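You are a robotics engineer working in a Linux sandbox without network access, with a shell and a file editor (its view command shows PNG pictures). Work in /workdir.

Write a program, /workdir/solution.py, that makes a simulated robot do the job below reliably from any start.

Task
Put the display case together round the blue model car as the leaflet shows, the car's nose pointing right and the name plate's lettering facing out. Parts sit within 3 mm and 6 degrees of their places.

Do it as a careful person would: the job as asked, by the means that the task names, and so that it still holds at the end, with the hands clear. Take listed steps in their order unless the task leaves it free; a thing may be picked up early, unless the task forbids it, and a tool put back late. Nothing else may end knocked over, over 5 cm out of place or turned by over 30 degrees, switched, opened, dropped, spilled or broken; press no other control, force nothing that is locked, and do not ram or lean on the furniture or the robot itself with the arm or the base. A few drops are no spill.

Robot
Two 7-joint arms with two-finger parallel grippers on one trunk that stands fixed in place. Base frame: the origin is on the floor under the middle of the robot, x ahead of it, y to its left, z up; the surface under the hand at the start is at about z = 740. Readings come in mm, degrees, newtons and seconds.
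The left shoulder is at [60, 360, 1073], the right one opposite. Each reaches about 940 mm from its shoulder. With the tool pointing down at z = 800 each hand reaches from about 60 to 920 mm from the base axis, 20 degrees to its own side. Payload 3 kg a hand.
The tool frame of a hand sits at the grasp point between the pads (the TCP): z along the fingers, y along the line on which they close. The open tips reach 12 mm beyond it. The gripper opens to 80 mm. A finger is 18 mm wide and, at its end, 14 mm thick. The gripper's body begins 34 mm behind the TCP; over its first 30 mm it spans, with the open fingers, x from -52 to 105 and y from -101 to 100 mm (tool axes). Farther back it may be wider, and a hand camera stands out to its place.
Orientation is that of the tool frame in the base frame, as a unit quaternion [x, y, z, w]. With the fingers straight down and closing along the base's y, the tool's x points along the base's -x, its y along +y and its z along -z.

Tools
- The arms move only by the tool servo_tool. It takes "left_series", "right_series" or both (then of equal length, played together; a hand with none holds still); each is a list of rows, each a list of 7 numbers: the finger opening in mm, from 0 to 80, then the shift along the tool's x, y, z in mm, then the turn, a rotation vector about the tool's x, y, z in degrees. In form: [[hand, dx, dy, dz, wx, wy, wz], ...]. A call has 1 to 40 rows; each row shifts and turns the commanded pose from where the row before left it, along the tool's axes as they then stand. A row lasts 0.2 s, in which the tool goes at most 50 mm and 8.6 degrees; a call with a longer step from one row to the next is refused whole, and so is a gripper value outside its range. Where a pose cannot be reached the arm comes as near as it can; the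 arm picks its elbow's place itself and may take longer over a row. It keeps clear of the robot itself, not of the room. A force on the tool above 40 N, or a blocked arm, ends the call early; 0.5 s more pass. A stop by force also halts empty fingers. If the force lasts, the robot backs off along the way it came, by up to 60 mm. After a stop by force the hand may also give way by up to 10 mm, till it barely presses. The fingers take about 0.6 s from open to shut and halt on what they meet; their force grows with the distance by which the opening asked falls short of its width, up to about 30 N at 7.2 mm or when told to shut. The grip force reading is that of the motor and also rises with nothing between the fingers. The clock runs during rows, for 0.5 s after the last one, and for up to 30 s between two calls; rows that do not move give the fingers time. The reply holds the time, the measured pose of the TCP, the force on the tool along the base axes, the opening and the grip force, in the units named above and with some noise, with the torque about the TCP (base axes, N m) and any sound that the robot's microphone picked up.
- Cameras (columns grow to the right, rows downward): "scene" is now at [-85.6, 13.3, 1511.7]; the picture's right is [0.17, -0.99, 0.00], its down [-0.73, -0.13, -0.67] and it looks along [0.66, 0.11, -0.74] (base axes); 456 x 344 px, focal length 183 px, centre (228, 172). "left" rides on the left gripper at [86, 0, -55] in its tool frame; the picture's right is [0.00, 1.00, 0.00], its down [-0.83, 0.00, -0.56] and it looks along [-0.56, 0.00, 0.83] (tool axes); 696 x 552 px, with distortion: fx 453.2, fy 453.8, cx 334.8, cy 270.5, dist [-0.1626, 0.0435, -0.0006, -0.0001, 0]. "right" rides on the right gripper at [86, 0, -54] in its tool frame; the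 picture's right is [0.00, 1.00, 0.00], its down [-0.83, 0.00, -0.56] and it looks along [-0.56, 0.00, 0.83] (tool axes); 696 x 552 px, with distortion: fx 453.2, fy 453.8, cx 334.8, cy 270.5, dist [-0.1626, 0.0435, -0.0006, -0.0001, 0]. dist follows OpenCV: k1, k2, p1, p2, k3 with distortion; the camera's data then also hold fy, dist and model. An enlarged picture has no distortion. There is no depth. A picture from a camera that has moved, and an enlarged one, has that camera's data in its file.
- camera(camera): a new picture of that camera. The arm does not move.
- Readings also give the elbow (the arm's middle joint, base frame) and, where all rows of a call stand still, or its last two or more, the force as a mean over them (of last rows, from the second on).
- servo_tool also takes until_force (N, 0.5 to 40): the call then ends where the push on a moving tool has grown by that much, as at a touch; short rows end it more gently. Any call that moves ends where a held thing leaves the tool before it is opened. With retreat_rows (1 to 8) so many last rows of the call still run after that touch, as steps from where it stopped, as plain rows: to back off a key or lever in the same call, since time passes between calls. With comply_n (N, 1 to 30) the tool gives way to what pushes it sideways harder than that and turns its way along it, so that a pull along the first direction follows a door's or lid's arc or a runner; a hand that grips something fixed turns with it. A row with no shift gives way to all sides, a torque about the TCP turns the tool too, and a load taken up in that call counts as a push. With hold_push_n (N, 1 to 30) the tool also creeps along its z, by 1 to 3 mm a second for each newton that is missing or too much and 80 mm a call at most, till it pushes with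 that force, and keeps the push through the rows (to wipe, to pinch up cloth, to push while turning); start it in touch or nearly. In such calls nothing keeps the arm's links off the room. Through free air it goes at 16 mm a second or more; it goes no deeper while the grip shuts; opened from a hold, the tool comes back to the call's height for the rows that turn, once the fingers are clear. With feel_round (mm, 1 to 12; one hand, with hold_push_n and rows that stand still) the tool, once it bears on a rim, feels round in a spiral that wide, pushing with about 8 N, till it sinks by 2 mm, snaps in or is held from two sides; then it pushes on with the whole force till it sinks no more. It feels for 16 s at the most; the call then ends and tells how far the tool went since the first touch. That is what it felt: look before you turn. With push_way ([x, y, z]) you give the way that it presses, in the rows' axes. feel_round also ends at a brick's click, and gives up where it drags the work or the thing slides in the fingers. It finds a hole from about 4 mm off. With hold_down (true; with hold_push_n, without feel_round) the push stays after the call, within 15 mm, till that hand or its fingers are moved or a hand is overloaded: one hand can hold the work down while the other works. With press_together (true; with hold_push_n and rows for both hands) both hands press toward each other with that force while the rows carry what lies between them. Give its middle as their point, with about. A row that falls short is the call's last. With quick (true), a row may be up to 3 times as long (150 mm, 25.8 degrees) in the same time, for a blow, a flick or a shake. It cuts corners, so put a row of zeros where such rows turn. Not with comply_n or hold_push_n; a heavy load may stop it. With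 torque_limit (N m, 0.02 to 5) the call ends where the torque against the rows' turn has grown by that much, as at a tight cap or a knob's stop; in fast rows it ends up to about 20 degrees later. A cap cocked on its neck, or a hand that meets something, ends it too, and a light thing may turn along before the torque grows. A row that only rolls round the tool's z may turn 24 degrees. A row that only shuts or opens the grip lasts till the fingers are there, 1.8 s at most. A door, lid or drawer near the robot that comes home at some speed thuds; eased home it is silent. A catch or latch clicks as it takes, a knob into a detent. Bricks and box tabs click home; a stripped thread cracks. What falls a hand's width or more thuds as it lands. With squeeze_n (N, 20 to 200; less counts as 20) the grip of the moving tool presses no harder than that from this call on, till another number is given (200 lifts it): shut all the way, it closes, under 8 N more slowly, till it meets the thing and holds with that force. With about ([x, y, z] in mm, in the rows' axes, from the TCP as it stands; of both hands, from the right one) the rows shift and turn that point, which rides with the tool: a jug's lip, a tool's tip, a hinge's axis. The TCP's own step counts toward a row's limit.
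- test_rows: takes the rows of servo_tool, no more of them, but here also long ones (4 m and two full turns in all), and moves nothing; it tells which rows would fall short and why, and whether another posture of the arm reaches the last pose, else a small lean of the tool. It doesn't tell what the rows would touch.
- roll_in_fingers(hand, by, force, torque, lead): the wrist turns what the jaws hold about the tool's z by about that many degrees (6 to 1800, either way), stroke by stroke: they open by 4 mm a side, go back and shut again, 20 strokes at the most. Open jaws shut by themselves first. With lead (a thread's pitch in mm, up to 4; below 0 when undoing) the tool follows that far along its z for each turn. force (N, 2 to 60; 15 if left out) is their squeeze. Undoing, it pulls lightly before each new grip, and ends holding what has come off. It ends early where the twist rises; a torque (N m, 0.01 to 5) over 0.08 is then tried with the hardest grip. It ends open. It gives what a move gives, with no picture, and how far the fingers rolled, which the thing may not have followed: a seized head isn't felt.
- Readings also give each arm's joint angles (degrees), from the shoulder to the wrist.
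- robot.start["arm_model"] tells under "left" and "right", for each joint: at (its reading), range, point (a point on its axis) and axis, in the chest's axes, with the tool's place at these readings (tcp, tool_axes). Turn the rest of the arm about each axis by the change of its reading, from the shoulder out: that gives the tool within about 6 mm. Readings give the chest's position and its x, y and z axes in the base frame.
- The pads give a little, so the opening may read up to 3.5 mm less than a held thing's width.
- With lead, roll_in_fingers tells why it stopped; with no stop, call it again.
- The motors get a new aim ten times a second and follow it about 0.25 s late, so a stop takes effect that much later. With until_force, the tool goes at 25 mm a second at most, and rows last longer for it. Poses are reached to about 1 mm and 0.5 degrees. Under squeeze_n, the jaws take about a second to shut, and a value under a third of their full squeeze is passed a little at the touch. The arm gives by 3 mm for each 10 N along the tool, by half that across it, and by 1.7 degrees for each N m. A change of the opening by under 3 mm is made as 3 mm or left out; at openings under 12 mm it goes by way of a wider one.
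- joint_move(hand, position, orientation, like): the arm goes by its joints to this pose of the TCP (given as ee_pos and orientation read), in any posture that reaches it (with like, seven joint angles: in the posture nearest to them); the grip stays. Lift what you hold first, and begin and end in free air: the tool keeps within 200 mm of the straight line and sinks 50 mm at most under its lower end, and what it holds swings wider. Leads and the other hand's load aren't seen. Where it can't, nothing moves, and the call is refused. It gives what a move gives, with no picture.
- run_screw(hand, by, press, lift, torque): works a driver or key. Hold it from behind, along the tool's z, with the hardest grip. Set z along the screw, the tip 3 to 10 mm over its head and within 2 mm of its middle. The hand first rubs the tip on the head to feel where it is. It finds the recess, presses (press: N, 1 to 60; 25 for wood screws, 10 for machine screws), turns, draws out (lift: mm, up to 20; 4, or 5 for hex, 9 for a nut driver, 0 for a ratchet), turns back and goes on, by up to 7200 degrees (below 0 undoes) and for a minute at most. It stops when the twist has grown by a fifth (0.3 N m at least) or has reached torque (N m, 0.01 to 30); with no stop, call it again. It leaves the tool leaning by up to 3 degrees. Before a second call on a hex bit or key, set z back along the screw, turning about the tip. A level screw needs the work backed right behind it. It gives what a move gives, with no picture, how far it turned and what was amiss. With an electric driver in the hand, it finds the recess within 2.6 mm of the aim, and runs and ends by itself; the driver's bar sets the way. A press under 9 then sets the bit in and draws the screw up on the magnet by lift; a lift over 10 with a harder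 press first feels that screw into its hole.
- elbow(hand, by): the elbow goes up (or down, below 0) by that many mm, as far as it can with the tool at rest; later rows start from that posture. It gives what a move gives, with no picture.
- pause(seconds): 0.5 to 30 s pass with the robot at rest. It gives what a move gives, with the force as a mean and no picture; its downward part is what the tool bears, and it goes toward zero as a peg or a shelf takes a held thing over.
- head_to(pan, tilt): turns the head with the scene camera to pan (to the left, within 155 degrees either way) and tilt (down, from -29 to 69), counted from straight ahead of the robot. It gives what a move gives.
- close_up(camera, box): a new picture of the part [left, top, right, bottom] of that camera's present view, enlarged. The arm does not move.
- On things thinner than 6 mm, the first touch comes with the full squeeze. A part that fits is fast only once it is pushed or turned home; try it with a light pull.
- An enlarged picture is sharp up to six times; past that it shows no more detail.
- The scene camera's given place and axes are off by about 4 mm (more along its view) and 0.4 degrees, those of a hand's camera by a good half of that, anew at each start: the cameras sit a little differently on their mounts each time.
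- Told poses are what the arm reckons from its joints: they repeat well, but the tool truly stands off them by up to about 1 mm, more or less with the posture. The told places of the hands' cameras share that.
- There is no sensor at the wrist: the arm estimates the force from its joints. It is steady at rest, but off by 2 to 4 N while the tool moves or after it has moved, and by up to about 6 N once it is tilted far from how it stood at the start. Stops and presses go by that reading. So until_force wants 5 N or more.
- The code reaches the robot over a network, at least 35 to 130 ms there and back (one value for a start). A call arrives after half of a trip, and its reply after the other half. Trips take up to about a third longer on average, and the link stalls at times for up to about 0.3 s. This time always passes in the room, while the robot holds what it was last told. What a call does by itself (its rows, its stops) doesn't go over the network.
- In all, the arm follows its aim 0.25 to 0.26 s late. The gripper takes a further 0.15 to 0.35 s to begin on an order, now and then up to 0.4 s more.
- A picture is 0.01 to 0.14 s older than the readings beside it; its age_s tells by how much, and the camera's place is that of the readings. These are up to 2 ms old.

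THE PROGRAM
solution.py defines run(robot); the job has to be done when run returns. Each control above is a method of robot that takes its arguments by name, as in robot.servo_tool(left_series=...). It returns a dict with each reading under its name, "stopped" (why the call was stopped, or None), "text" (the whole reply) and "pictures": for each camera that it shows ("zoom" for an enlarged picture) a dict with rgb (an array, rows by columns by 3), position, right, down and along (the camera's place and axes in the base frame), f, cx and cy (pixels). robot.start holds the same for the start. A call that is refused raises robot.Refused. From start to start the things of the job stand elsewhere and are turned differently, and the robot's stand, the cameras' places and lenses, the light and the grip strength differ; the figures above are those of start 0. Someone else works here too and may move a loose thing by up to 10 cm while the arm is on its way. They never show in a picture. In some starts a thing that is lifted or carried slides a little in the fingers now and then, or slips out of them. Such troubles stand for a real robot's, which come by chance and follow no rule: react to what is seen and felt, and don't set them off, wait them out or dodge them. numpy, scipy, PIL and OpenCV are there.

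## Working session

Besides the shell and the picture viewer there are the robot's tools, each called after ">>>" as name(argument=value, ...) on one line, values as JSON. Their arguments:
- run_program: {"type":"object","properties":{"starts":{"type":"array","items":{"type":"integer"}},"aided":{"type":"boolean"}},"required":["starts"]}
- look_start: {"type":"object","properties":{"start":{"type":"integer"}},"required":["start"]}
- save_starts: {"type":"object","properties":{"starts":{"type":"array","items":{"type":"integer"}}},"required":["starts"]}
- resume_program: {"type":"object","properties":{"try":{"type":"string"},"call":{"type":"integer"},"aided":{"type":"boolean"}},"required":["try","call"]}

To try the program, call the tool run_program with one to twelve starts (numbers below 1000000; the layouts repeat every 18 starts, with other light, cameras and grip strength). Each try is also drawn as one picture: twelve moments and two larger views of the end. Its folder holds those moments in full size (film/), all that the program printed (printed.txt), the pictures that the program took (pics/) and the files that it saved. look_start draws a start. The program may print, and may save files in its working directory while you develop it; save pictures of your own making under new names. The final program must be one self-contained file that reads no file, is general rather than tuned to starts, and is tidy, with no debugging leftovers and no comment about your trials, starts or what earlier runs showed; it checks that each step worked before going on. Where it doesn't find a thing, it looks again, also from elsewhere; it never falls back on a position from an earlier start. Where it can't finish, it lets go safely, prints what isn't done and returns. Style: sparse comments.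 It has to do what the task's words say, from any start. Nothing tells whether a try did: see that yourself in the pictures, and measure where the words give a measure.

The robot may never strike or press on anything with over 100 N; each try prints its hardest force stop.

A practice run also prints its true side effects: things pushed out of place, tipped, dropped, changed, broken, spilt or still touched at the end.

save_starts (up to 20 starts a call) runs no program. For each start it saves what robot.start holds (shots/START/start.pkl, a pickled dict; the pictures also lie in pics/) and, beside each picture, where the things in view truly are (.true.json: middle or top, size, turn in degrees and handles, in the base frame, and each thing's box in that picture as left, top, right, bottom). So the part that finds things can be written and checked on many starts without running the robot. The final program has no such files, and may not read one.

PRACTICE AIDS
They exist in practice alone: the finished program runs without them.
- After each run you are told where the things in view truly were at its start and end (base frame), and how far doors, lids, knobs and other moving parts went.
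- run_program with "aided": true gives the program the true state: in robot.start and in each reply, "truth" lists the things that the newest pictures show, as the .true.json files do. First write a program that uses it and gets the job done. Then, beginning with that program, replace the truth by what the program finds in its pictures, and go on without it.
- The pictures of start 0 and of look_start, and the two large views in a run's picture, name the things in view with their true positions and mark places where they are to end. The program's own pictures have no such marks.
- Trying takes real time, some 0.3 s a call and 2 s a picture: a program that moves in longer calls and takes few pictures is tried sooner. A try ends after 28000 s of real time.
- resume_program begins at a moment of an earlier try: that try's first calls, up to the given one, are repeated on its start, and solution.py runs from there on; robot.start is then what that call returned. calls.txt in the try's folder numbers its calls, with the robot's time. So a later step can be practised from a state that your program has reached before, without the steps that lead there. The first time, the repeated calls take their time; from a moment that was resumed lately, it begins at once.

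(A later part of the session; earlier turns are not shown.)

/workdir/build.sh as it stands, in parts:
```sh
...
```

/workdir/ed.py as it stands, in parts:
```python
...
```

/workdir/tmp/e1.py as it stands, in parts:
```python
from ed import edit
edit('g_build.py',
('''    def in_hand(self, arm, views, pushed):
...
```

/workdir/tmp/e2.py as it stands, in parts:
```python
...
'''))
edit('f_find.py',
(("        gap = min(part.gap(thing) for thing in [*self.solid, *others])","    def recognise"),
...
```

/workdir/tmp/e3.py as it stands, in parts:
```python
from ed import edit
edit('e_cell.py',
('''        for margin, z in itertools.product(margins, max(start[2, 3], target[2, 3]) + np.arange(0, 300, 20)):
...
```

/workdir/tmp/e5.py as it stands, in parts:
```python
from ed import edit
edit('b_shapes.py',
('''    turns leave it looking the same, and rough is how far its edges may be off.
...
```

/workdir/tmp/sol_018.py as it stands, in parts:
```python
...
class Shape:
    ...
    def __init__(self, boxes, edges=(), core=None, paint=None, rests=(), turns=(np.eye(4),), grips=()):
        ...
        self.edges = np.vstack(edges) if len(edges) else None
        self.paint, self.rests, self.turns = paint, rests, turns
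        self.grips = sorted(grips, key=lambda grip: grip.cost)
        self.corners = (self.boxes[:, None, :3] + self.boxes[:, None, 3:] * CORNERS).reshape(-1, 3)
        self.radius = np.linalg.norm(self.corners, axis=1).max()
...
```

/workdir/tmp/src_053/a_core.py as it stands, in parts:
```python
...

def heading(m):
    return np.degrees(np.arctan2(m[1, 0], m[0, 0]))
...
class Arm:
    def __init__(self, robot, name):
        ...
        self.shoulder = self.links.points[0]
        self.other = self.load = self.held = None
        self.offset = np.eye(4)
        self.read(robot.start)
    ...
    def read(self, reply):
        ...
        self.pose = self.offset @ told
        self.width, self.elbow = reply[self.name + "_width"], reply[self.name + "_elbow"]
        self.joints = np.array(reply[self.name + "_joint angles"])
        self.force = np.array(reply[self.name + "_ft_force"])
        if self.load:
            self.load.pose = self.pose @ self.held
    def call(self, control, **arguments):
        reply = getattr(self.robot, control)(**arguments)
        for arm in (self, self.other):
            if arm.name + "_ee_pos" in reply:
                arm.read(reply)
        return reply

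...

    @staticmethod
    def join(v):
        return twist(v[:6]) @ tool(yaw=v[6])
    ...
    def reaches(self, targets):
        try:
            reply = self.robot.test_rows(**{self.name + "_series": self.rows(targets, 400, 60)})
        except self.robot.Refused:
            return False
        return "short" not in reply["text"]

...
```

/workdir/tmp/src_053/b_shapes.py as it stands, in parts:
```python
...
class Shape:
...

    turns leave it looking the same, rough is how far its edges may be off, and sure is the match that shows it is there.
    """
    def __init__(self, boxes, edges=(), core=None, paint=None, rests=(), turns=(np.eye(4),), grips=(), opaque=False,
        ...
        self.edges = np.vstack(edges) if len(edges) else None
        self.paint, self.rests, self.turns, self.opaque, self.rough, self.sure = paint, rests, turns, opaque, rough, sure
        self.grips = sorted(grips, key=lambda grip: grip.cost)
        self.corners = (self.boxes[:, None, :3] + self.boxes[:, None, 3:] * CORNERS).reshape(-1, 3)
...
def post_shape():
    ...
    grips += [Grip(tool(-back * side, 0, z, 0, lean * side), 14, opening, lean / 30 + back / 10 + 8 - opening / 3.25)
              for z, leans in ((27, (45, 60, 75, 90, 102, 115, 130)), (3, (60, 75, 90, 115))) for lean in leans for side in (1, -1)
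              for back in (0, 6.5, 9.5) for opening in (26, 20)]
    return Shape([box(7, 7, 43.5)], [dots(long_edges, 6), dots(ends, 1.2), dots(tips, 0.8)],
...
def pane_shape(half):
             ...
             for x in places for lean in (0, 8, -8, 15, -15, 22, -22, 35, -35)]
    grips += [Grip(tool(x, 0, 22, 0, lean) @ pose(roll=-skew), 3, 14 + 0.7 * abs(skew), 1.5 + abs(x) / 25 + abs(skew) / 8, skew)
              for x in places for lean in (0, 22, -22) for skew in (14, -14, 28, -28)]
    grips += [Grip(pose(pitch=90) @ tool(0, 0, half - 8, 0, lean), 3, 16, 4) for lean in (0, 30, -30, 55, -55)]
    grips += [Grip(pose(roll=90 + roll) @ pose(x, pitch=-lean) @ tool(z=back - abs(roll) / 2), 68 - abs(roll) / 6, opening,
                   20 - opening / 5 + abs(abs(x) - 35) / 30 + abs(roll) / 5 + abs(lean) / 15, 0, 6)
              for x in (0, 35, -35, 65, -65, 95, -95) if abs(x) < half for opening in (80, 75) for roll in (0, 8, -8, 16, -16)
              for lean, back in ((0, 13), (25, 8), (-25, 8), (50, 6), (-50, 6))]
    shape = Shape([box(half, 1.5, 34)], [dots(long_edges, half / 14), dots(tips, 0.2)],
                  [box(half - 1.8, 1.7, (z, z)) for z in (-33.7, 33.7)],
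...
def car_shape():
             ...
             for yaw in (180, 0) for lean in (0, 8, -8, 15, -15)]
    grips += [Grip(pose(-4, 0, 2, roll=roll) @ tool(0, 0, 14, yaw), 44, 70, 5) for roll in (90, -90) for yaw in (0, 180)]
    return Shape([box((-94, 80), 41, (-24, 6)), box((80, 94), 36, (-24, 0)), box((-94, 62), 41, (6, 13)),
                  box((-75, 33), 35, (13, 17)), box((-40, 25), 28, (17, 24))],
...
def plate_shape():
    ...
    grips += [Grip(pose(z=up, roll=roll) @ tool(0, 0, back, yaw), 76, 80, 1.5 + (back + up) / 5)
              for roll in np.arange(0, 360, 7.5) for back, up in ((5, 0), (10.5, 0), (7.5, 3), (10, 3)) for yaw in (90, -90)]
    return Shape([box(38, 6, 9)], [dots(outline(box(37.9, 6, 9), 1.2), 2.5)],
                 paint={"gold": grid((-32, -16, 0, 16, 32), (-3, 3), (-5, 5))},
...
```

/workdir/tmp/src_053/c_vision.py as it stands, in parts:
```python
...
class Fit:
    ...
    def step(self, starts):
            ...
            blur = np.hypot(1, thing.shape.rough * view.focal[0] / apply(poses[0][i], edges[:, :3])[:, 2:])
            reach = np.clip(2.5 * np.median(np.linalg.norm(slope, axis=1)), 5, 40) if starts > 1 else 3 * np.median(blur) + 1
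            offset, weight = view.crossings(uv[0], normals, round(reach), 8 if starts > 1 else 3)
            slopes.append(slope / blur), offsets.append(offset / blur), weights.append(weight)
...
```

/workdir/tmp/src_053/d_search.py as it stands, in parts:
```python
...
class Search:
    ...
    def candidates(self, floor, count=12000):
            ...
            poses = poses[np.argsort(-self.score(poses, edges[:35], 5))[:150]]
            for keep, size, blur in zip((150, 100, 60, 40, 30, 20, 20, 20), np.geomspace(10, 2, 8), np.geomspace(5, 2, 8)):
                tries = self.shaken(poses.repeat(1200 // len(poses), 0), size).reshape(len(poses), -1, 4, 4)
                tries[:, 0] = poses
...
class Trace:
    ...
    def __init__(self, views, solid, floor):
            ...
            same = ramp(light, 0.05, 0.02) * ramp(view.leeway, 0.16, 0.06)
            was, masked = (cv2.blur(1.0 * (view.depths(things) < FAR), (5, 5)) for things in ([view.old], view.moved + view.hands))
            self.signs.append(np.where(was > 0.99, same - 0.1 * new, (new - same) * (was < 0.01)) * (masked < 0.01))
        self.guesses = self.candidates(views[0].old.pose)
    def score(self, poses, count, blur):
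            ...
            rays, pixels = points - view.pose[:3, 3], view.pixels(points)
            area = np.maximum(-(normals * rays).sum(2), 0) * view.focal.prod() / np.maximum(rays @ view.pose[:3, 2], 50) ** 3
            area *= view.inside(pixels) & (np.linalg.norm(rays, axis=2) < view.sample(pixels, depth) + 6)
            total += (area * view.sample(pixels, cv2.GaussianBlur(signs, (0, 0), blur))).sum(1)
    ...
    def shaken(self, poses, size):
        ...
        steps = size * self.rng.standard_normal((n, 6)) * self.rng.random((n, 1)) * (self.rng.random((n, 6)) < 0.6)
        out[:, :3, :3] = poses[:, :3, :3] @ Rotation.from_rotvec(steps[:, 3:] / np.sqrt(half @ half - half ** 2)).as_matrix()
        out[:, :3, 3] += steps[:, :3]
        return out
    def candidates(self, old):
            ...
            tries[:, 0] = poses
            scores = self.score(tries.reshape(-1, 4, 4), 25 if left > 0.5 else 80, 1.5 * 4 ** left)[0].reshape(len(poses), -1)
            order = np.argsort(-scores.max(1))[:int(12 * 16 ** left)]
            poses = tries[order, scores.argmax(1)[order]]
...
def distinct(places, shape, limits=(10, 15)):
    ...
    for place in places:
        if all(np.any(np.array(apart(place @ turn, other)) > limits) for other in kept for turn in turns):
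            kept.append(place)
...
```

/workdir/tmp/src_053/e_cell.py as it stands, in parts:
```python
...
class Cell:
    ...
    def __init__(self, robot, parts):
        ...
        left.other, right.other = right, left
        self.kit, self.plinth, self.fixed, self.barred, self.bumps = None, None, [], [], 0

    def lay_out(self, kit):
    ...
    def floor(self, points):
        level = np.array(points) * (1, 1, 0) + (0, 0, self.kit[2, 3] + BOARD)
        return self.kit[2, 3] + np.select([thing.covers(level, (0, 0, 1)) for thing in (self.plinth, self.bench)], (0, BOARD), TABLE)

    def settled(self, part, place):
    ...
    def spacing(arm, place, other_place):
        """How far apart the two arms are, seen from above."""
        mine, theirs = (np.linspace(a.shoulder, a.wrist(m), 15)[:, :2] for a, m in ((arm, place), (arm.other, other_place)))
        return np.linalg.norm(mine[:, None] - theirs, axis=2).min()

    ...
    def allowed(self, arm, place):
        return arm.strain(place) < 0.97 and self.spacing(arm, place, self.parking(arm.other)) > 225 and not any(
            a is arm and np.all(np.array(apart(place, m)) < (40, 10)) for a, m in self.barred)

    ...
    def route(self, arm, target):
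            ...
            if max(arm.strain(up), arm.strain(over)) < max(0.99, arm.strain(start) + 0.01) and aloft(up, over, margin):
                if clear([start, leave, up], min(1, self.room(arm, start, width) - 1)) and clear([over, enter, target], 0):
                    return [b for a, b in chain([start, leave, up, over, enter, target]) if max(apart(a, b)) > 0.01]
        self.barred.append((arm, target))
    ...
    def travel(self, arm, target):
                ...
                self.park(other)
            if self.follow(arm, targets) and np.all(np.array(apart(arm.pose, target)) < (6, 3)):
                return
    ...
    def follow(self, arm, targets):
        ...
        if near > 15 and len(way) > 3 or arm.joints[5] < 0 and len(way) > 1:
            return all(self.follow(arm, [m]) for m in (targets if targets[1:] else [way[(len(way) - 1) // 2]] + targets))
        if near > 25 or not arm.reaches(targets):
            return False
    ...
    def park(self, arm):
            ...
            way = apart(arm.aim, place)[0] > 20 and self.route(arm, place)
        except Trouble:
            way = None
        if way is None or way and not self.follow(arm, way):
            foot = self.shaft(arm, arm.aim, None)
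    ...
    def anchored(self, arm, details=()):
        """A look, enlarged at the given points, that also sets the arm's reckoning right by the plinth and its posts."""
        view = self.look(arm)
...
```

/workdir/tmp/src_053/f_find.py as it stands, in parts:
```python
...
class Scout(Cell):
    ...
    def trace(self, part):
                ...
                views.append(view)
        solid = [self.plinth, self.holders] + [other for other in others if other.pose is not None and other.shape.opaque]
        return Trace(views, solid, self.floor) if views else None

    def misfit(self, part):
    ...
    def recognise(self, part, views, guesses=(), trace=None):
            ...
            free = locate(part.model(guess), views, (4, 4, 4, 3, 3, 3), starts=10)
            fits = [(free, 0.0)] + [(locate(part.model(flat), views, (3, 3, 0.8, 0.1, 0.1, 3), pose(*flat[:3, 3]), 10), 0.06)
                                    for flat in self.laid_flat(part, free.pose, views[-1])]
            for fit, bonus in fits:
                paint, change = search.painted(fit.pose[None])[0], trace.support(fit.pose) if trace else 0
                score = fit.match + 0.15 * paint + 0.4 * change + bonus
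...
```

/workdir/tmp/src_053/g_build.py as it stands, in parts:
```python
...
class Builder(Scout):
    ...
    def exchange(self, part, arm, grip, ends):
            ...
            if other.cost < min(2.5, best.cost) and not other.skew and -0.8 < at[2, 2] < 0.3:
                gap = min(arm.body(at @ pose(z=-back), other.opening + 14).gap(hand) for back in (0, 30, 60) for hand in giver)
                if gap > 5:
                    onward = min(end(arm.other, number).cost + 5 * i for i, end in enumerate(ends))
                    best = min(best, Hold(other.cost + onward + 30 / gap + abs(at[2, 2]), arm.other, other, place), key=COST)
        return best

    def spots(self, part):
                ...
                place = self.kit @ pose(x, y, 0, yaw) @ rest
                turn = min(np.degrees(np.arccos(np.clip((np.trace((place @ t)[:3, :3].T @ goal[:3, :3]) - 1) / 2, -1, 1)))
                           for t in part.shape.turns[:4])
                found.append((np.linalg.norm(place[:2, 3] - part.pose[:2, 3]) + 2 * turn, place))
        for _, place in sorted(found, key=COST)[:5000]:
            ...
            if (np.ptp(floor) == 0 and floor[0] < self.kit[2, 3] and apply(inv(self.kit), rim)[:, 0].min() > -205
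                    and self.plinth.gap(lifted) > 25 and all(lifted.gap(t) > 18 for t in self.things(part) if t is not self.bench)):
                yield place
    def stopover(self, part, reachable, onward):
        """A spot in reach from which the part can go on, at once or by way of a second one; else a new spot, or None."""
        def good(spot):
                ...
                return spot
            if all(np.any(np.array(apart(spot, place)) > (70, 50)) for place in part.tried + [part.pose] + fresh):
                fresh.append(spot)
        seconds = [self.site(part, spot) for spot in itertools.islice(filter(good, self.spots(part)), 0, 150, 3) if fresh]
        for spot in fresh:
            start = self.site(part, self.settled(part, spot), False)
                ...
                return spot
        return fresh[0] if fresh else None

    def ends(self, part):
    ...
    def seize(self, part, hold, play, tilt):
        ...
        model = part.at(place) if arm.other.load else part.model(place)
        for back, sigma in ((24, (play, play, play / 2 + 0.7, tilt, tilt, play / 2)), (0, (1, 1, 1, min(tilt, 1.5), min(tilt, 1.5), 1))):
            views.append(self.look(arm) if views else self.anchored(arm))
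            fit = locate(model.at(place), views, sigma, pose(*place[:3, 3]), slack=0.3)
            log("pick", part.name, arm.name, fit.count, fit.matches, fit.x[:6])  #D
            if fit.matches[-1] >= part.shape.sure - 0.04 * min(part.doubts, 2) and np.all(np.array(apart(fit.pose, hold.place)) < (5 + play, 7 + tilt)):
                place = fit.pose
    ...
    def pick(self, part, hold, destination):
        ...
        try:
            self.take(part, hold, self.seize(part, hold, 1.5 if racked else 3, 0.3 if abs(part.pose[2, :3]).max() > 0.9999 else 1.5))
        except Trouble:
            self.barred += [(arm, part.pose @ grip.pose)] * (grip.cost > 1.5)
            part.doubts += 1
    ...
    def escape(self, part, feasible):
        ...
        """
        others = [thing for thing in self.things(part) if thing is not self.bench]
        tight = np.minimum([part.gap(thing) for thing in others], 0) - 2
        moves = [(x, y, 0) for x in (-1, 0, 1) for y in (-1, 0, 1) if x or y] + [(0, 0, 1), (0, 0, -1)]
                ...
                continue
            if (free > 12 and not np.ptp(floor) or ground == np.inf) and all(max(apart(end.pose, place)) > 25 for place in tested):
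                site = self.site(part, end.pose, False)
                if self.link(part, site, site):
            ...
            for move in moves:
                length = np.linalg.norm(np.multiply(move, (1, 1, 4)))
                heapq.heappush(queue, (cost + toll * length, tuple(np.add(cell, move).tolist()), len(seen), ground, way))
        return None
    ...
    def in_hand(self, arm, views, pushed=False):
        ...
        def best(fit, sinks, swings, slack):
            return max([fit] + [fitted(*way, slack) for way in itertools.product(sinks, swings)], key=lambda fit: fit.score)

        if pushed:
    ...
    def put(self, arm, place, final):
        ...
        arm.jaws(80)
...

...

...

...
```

```bash
cd /workdir; python - <<'E'
from ed import edit
edit('a_core.py',
 ("def heading(m):","def within(a, b, distance, angle):\n    return np.all(np.array(apart(a, b)) <= (distance, angle))\n\n\ndef heading(m):"),
 ("""        self.width, self.elbow = reply[self.name + "_width"], reply[self.name + "_elbow"]
        self.joints = np.array(reply[self.name + "_joint angles"])
        self.force = np.array(reply[self.name + "_ft_force"])
""","""        self.width, self.joints = reply[self.name + "_width"], np.array(reply[self.name + "_joint angles"])
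        self.force, self.elbow = np.array(reply[self.name + "_ft_force"]), reply[self.name + "_elbow"]  #D
"""),
 ("""        reply = getattr(self.robot, control)(**arguments)
""","""        try:
            reply = getattr(self.robot, control)(**arguments)
        except self.robot.Refused as refusal:
            raise Trouble(f"{control} was refused: {refusal}") from refusal
"""),
 ("""            reply = self.robot.test_rows(**{self.name + "_series": self.rows(targets, 400, 60)})
""","""            reply = self.robot.test_rows(**{self.name + "_series": self.rows(targets, 400, 60)})
"""),
 ("""        except self.robot.Refused:
            return
""","""        except Trouble:
            return
"""),
 ("        self.other = self.load = self.held = None\n","        self.other = self.load = self.held = self.hold = self.hold_width = None\n"))
edit('b_shapes.py',
 ("    turns leave it looking the same, rough is how far its edges may be off, and sure is the match that shows it is there.",
  "    turns leave it looking the same, rough is how far its edges may be off, and a match of sure shows it is there."),
 ("        self.paint, self.rests, self.turns, self.opaque, self.rough, self.sure = paint, rests, turns, opaque, rough, sure\n",
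  "        self.paint, self.rests, self.turns = paint, rests, turns\n        self.opaque, self.rough, self.sure = opaque, rough, sure\n"),
 ("""(3, (60, 75, 90, 115))) for lean in leans for side in (1, -1)
              for back in""","""(3, (60, 75, 90, 115))) for lean in leans
              for side in (1, -1) for back in"""),
 ("3, 14 + 0.7 * abs(skew), 1.5 + abs(x)","3, 14 + 0.7 * abs(skew),\n                   1.5 + abs(x)"),
 (("    grips += [Grip(pose(roll=90 + roll)","              for lean, back in"),
  """    grips += [Grip(pose(roll=90 + roll) @ pose(x, pitch=-lean) @ tool(z=back - abs(roll) / 2), 68 - abs(roll) / 6,
                   opening, 20 - opening / 5 + abs(abs(x) - 35) / 30 + abs(roll) / 5 + abs(lean) / 15, 0, 6)
              for x in (0, 35, -35, 65, -65, 95, -95) if abs(x) < half
              for opening in (80, 75) for roll in (0, 8, -8, 16, -16)
"""),
 ("44, 70, 5) for roll in (90, -90)","44, 70, 5)\n              for roll in (90, -90)"),
 ("(10, 3)) for yaw in (90, -90)]","(10, 3))\n              for yaw in (90, -90)]"))
edit('c_vision.py',
 ("""            reach = np.clip(2.5 * np.median(np.linalg.norm(slope, axis=1)), 5, 40) if starts > 1 else 3 * np.median(blur) + 1
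""","""            sweep = np.clip(2.5 * np.median(np.linalg.norm(slope, axis=1)), 5, 40)
            reach = sweep if starts > 1 else 3 * np.median(blur) + 1
"""))
edit('d_search.py',
 ("""            for keep, size, blur in zip((150, 100, 60, 40, 30, 20, 20, 20), np.geomspace(10, 2, 8), np.geomspace(5, 2, 8)):
""","""            for keep, (size, blur) in zip((150, 100, 60, 40, 30, 20, 20, 20), np.geomspace((10, 5), (2, 2), 8)):
"""),
 ("(5, 5)) for things in ([view.old]","(5, 5))\n                           for things in ([view.old]"),
 ("""            area = np.maximum(-(normals * rays).sum(2), 0) * view.focal.prod() / np.maximum(rays @ view.pose[:3, 2], 50) ** 3
""","""            facing = np.maximum(-(normals * rays).sum(2), 0)
            area = facing * view.focal.prod() / np.maximum(rays @ view.pose[:3, 2], 50) ** 3
"""),
 ("""        out[:, :3, :3] = poses[:, :3, :3] @ Rotation.from_rotvec(steps[:, 3:] / np.sqrt(half @ half - half ** 2)).as_matrix()
""","""        turns = Rotation.from_rotvec(steps[:, 3:] / np.sqrt(half @ half - half ** 2))
        out[:, :3, :3] = poses[:, :3, :3] @ turns.as_matrix()
"""),
 ("""            scores = self.score(tries.reshape(-1, 4, 4), 25 if left > 0.5 else 80, 1.5 * 4 ** left)[0].reshape(len(poses), -1)
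""","""            scores, _ = self.score(tries.reshape(-1, 4, 4), 25 if left > 0.5 else 80, 1.5 * 4 ** left)
            scores = scores.reshape(len(poses), -1)
"""),
 ("if all(np.any(np.array(apart(place @ turn, other)) > limits) for other in kept for turn in turns):",
  "if not any(within(place @ turn, other, *limits) for other in kept for turn in turns):"))
edit('e_cell.py',
 ("""        return self.kit[2, 3] + np.select([thing.covers(level, (0, 0, 1)) for thing in (self.plinth, self.bench)], (0, BOARD), TABLE)
""","""        over = [thing.covers(level, (0, 0, 1)) for thing in (self.plinth, self.bench)]
        return self.kit[2, 3] + np.select(over, (0, BOARD), TABLE)
"""),
 ("    @staticmethod\n    def movers(","    def obstacles(self, part):\n        return [thing for thing in self.things(part) if thing is not self.bench]\n\n    @staticmethod\n    def movers("),
 ("15)[:, :2] for a, m in","15)[:, :2]\n                        for a, m in"),
 ("np.all(np.array(apart(place, m)) < (40, 10))","within(place, m, 40, 10)"),
 ("""                if clear([start, leave, up], min(1, self.room(arm, start, width) - 1)) and clear([over, enter, target], 0):
""","""                snug = min(1, self.room(arm, start, width) - 1)
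                if clear([start, leave, up], snug) and clear([over, enter, target], 0):
"""),
 ("np.all(np.array(apart(arm.pose, target)) < (6, 3))","within(arm.pose, target, 6, 3)"),
 ("""            return all(self.follow(arm, [m]) for m in (targets if targets[1:] else [way[(len(way) - 1) // 2]] + targets))
""","""            stages = targets if targets[1:] else [way[(len(way) - 1) // 2]] + targets
            return all(self.follow(arm, [m]) for m in stages)
"""),
 ("that also sets the arm's reckoning right by the plinth and its posts.","that also sets the arm's reckoning right by plinth and posts."),
 ("        self.kit, self.plinth, self.fixed, self.barred, self.bumps = None, None, [], [], 0\n",
  "        self.kit = self.solid = self.bench = self.plinth = self.studs = self.holders = self.leaflet = None\n        self.fixed, self.barred, self.bumps = [], [], 0\n"))
edit('f_find.py',
 ("""        solid = [self.plinth, self.holders] + [other for other in others if other.pose is not None and other.shape.opaque]
        return Trace(views, solid, self.floor) if views else None
""","""        opaque = [other for other in others if other.pose is not None and other.shape.opaque]
        return Trace(views, [self.plinth, self.holders] + opaque, self.floor) if views else None
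"""),
 (("            fits = [(free, 0.0)] + ","                paint, change"),
  """            level = [locate(part.model(flat), views, (3, 3, 0.8, 0.1, 0.1, 3), pose(*flat[:3, 3]), 10)
                     for flat in self.laid_flat(part, free.pose, views[-1])]
            for fit in [free] + level:
                bonus = 0.06 * (fit is not free)
"""))
edit('g_build.py',
 ("""                gap = min(arm.body(at @ pose(z=-back), other.opening + 14).gap(hand) for back in (0, 30, 60) for hand in giver)
""","""                taker = [arm.body(at @ pose(z=-back), other.opening + 14) for back in (0, 30, 60)]
                gap = min(a.gap(b) for a in taker for b in giver)
"""),
 ("""                    best = min(best, Hold(other.cost + onward + 30 / gap + abs(at[2, 2]), arm.other, other, place), key=COST)
""","""                    cost = other.cost + onward + 30 / gap + abs(at[2, 2])
                    best = min(best, Hold(cost, arm.other, other, place), key=COST)
"""),
 ("""                turn = min(np.degrees(np.arccos(np.clip((np.trace((place @ t)[:3, :3].T @ goal[:3, :3]) - 1) / 2, -1, 1)))
                           for t in part.shape.turns[:4])
""","""                trace = max(np.trace((place @ t)[:3, :3].T @ goal[:3, :3]) for t in part.shape.turns[:4])
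                turn = np.degrees(np.arccos(np.clip((trace - 1) / 2, -1, 1)))
"""),
 ("and self.plinth.gap(lifted) > 25 and all(lifted.gap(t) > 18 for t in self.things(part) if t is not self.bench)):",
  "and self.plinth.gap(lifted) > 25 and all(lifted.gap(thing) > 18 for thing in self.obstacles(part))):"),
 ("at once or by way of a second one; else a new spot, or None.","at once or by a second one; else a new spot, or None."),
 ("if all(np.any(np.array(apart(spot, place)) > (70, 50)) for place in part.tried + [part.pose] + fresh):",
  "if not any(within(spot, place, 70, 50) for place in part.tried + [part.pose] + fresh):"),
 ("""        seconds = [self.site(part, spot) for spot in itertools.islice(filter(good, self.spots(part)), 0, 150, 3) if fresh]
""","""        if not fresh:
            return None
        seconds = [self.site(part, spot) for spot in itertools.islice(filter(good, self.spots(part)), 0, 150, 3)]
"""),
 ("        return fresh[0] if fresh else None\n","        return fresh[0]\n"),
 ("""        for back, sigma in ((24, (play, play, play / 2 + 0.7, tilt, tilt, play / 2)), (0, (1, 1, 1, min(tilt, 1.5), min(tilt, 1.5), 1))):
""","""        sure = part.shape.sure - 0.04 * min(part.doubts, 2)
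        for back, sigma in ((24, (play, play, play / 2 + 0.7, tilt, tilt, play / 2)),
                            (0, (1, 1, 1, min(tilt, 1.5), min(tilt, 1.5), 1))):
"""),
 ("if fit.matches[-1] >= part.shape.sure - 0.04 * min(part.doubts, 2) and np.all(np.array(apart(fit.pose, hold.place)) < (5 + play, 7 + tilt)):",
  "if fit.matches[-1] >= sure and within(fit.pose, hold.place, 5 + play, 7 + tilt):"),
 ("""        try:
            self.take(part, hold, self.seize(part, hold, 1.5 if racked else 3, 0.3 if abs(part.pose[2, :3]).max() > 0.9999 else 1.5))
""","""        level = abs(part.pose[2, :3]).max() > 0.9999
        try:
            self.take(part, hold, self.seize(part, hold, 1.5 if racked else 3, 0.3 if level else 1.5))
"""),
 ("        others = [thing for thing in self.things(part) if thing is not self.bench]\n","        others = self.obstacles(part)\n"),
 ("part, others = arm.load, [thing for thing in self.things(arm.load) if thing is not self.bench]","part, others = arm.load, self.obstacles(arm.load)"),
 ("""            if (free > 12 and not np.ptp(floor) or ground == np.inf) and all(max(apart(end.pose, place)) > 25 for place in tested):
""","""            promising = free > 12 and not np.ptp(floor) or ground == np.inf
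            if promising and not any(within(end.pose, place, 25, 25) for place in tested):
"""),
 ("""                length = np.linalg.norm(np.multiply(move, (1, 1, 4)))
                heapq.heappush(queue, (cost + toll * length, tuple(""","""                total = cost + toll * np.linalg.norm(np.multiply(move, (1, 1, 4)))
                heapq.heappush(queue, (total, tuple("""),
 ("""            return max([fit] + [fitted(*way, slack) for way in itertools.product(sinks, swings)], key=lambda fit: fit.score)
""","""            fits = [fitted(sunk, swung, slack) for sunk in sinks for swung in swings]
            return max([fit] + fits, key=operator.attrgetter("score"))
"""),
 ("""        part.pose, part.doubts, part.misses = place if final or part.shape in RACKED else self.settled(part, place), 0, 0
""","""        part.pose = place if final or part.shape in RACKED else self.settled(part, place)
        part.doubts = part.misses = 0
"""),
 ("pose(33, y, 12)) for x, y in","pose(33, y, 12))\n                  for x, y in"),
 ("pose(145, home, 12)) for y, home in","pose(145, home, 12))\n                   for y, home in"))
E
./build.sh final; awk 'length>120{print FNR": "$0}' solution.py; grep -n "log(\|keep(\|verdict(\|#D" solution.py | head; cat mock.py | head -40
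```

```text
1993 solution.py
609:        old, new = np.log(earlier.sample(self.lattice(1) + flow) + 12), np.log(self.rgb + 12)
611:        old, new = (np.minimum(image, np.log(255) + min(gain, 0)).astype(np.float32) for image in (old + gain, new))
720:    tint = np.clip((np.log(green / np.sqrt(red * blue)) - 0.15) / 0.15, -1, 1) * (green > red)
748:        red, _, blue = np.log(view.sample(view.pixels(points)[None])[0] / view.white + 8).T
765:    rgb = np.log(view.rgb / view.white + 8)
779:        image = np.log(view.rgb + 30)
951:            return np.log(view.sample(view.pixels(points)[None])[0, :, :2].mean(1) + 15)
"""whole program on an ideal robot with ideal vision: tests planner and routes"""
import lib, t18
from lib import *
from types import SimpleNamespace as NS
L=[]
lib.log=lambda *a: L.append(a)
class Mock:
    class Refused(Exception): pass
    def __init__(s,c): s.c=c; s.q={a.name:a.joints.copy() for a in c.arms}; s.p={a.name:a.pose.copy() for a in c.arms}; s.w={'left':80.,'right':80.}; s.t=0; s.arms={a.name:a for a in c.arms}; s.notes=[]; s.low=1e9; s.hold=None; s.place=None
    def reply(s,stopped=None,text=''):
        r=dict(stopped=stopped,text=text)
        for n,a in s.arms.items():
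            r.update({n+'_ee_pos':s.p[n][:3,3],n+'_orientation':Rotation.from_matrix(s.p[n][:3,:3]).as_quat(),n+'_width':s.w[n],n+'_elbow':a.links.state(s.q[n])[2],n+'_joint angles':s.q[n],n+'_ft_force':[0,0,0]})
        return r
    def step(s,a,q,p):
        k=a.links
        for _ in range(4):
            now,J,_e=k.state(q); miss=(untwist(inv(now)@p).reshape(2,3)@now[:3,:3].T).ravel()
            free=np.ones(7,bool)
            for _ in range(3):
                d=np.zeros(7); d[free]=np.linalg.lstsq(J[:,free],miss,rcond=None)[0]; d*=min(1,25/max(abs(d).max(),1e-9))
                over=abs(q+d-k.middle)>k.span
                if not (over&free).any(): break
                free&=~over
            q=np.clip(q+d,k.middle-k.span,k.middle+k.span)
            if max(apart(k.state(q)[0],p))<.5: break
        return q,np.any(np.array(apart(k.state(q)[0],p))>(3,2))
    def test_rows(s,**kw):
        (key,rows),=kw.items(); n=key.split('_')[0]; a=s.arms[n]; q,p=s.q[n],s.p[n]
        for r in rows:
            m=int(max(np.linalg.norm(r[1:4])/40,np.linalg.norm(r[4:])/8))+1; p0=p
            for i in range(m):
                p=p0@twist(np.array(r[1:])*(i+1)/m)
                if a.strain(p)>1.05: s.notes.append(f'{n} test short {a.split(p).round()}'); return s.reply(text='short')
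        return s.reply()
    def servo_tool(s,until_force=None,**kw):
        kw={k:v for k,v in kw.items() if k.endswith('series')}
        (key,rows),=kw.items(); n=key.split('_')[0]; a=s.arms[n]; s.t+=1+.2*len(rows)
        for r in rows:
            p=s.p[n]@twist(r[1:])
```

```bash
cd /workdir; python - <<'E'
from ed import edit
edit('g_build.py',("""    except (Trouble, Failure) as reason:
        print("Stopped:", reason)
""","""    except Exception as reason:
        print("Stopped:", reason)
        log("TRACE", __import__("traceback").format_exc()[-600:])  #D
"""))
E
./build.sh dev; (timeout 500 python mock.py 0 7 > tmp/a.txt 2>&1 &  timeout 500 python mock.py 14 16 > tmp/b.txt 2>&1; wait); tail -n 6 tmp/a.txt tmp/b.txt | cut -c1-200
```

```text
2089 solution.py
==> tmp/a.txt <==
0 [507. 115.] cpu 12 sim 572 elbow 167 True plate:L-0 via(-160,80,-90) post:L-90 post:L-90 post:L-90 post:L0 car:R180 pane:L0 pane:R0 pane:L-0 pane:L0 lid:L-48 plate:R-0/23e(c4.1 w76)
7 [457. 115.] cpu 16 sim 639 elbow 162 True plate:L0 via(0,240,-60) post:L-90 post:L-90 post:L-90 post:L-0 car:R47/5 via(0,-480,-90) car:R90 pane:R0 pane:R-0 pane:L0 pane:L0 lid:L54/4 plate:L30/23e(c4

==> tmp/b.txt <==
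14 [657. 115.] cpu 13 sim 639 elbow 162 True plate:L-0 via(-160,160,-90) post:L0/22 post:L0/22 post:L-0/30 post:L0/22 car:R67/5 via(60,-480,-90) car:R90/8 pane:L0 pane:R-0/8 pane:L0/22 pane:L-0/15 lid
16 [507. 115.] cpu 12 sim 600 elbow 163 True plate:R-5/15e(c4.1 w76) via(-160,0,-90) post:L-90 post:L-90 post:L-90 post:L0 car:R85/5 pane:L0 pane:R0 pane:L-0 pane:L0 lid:L80/4 plate:R-0/30e(c4.1 w76)
```

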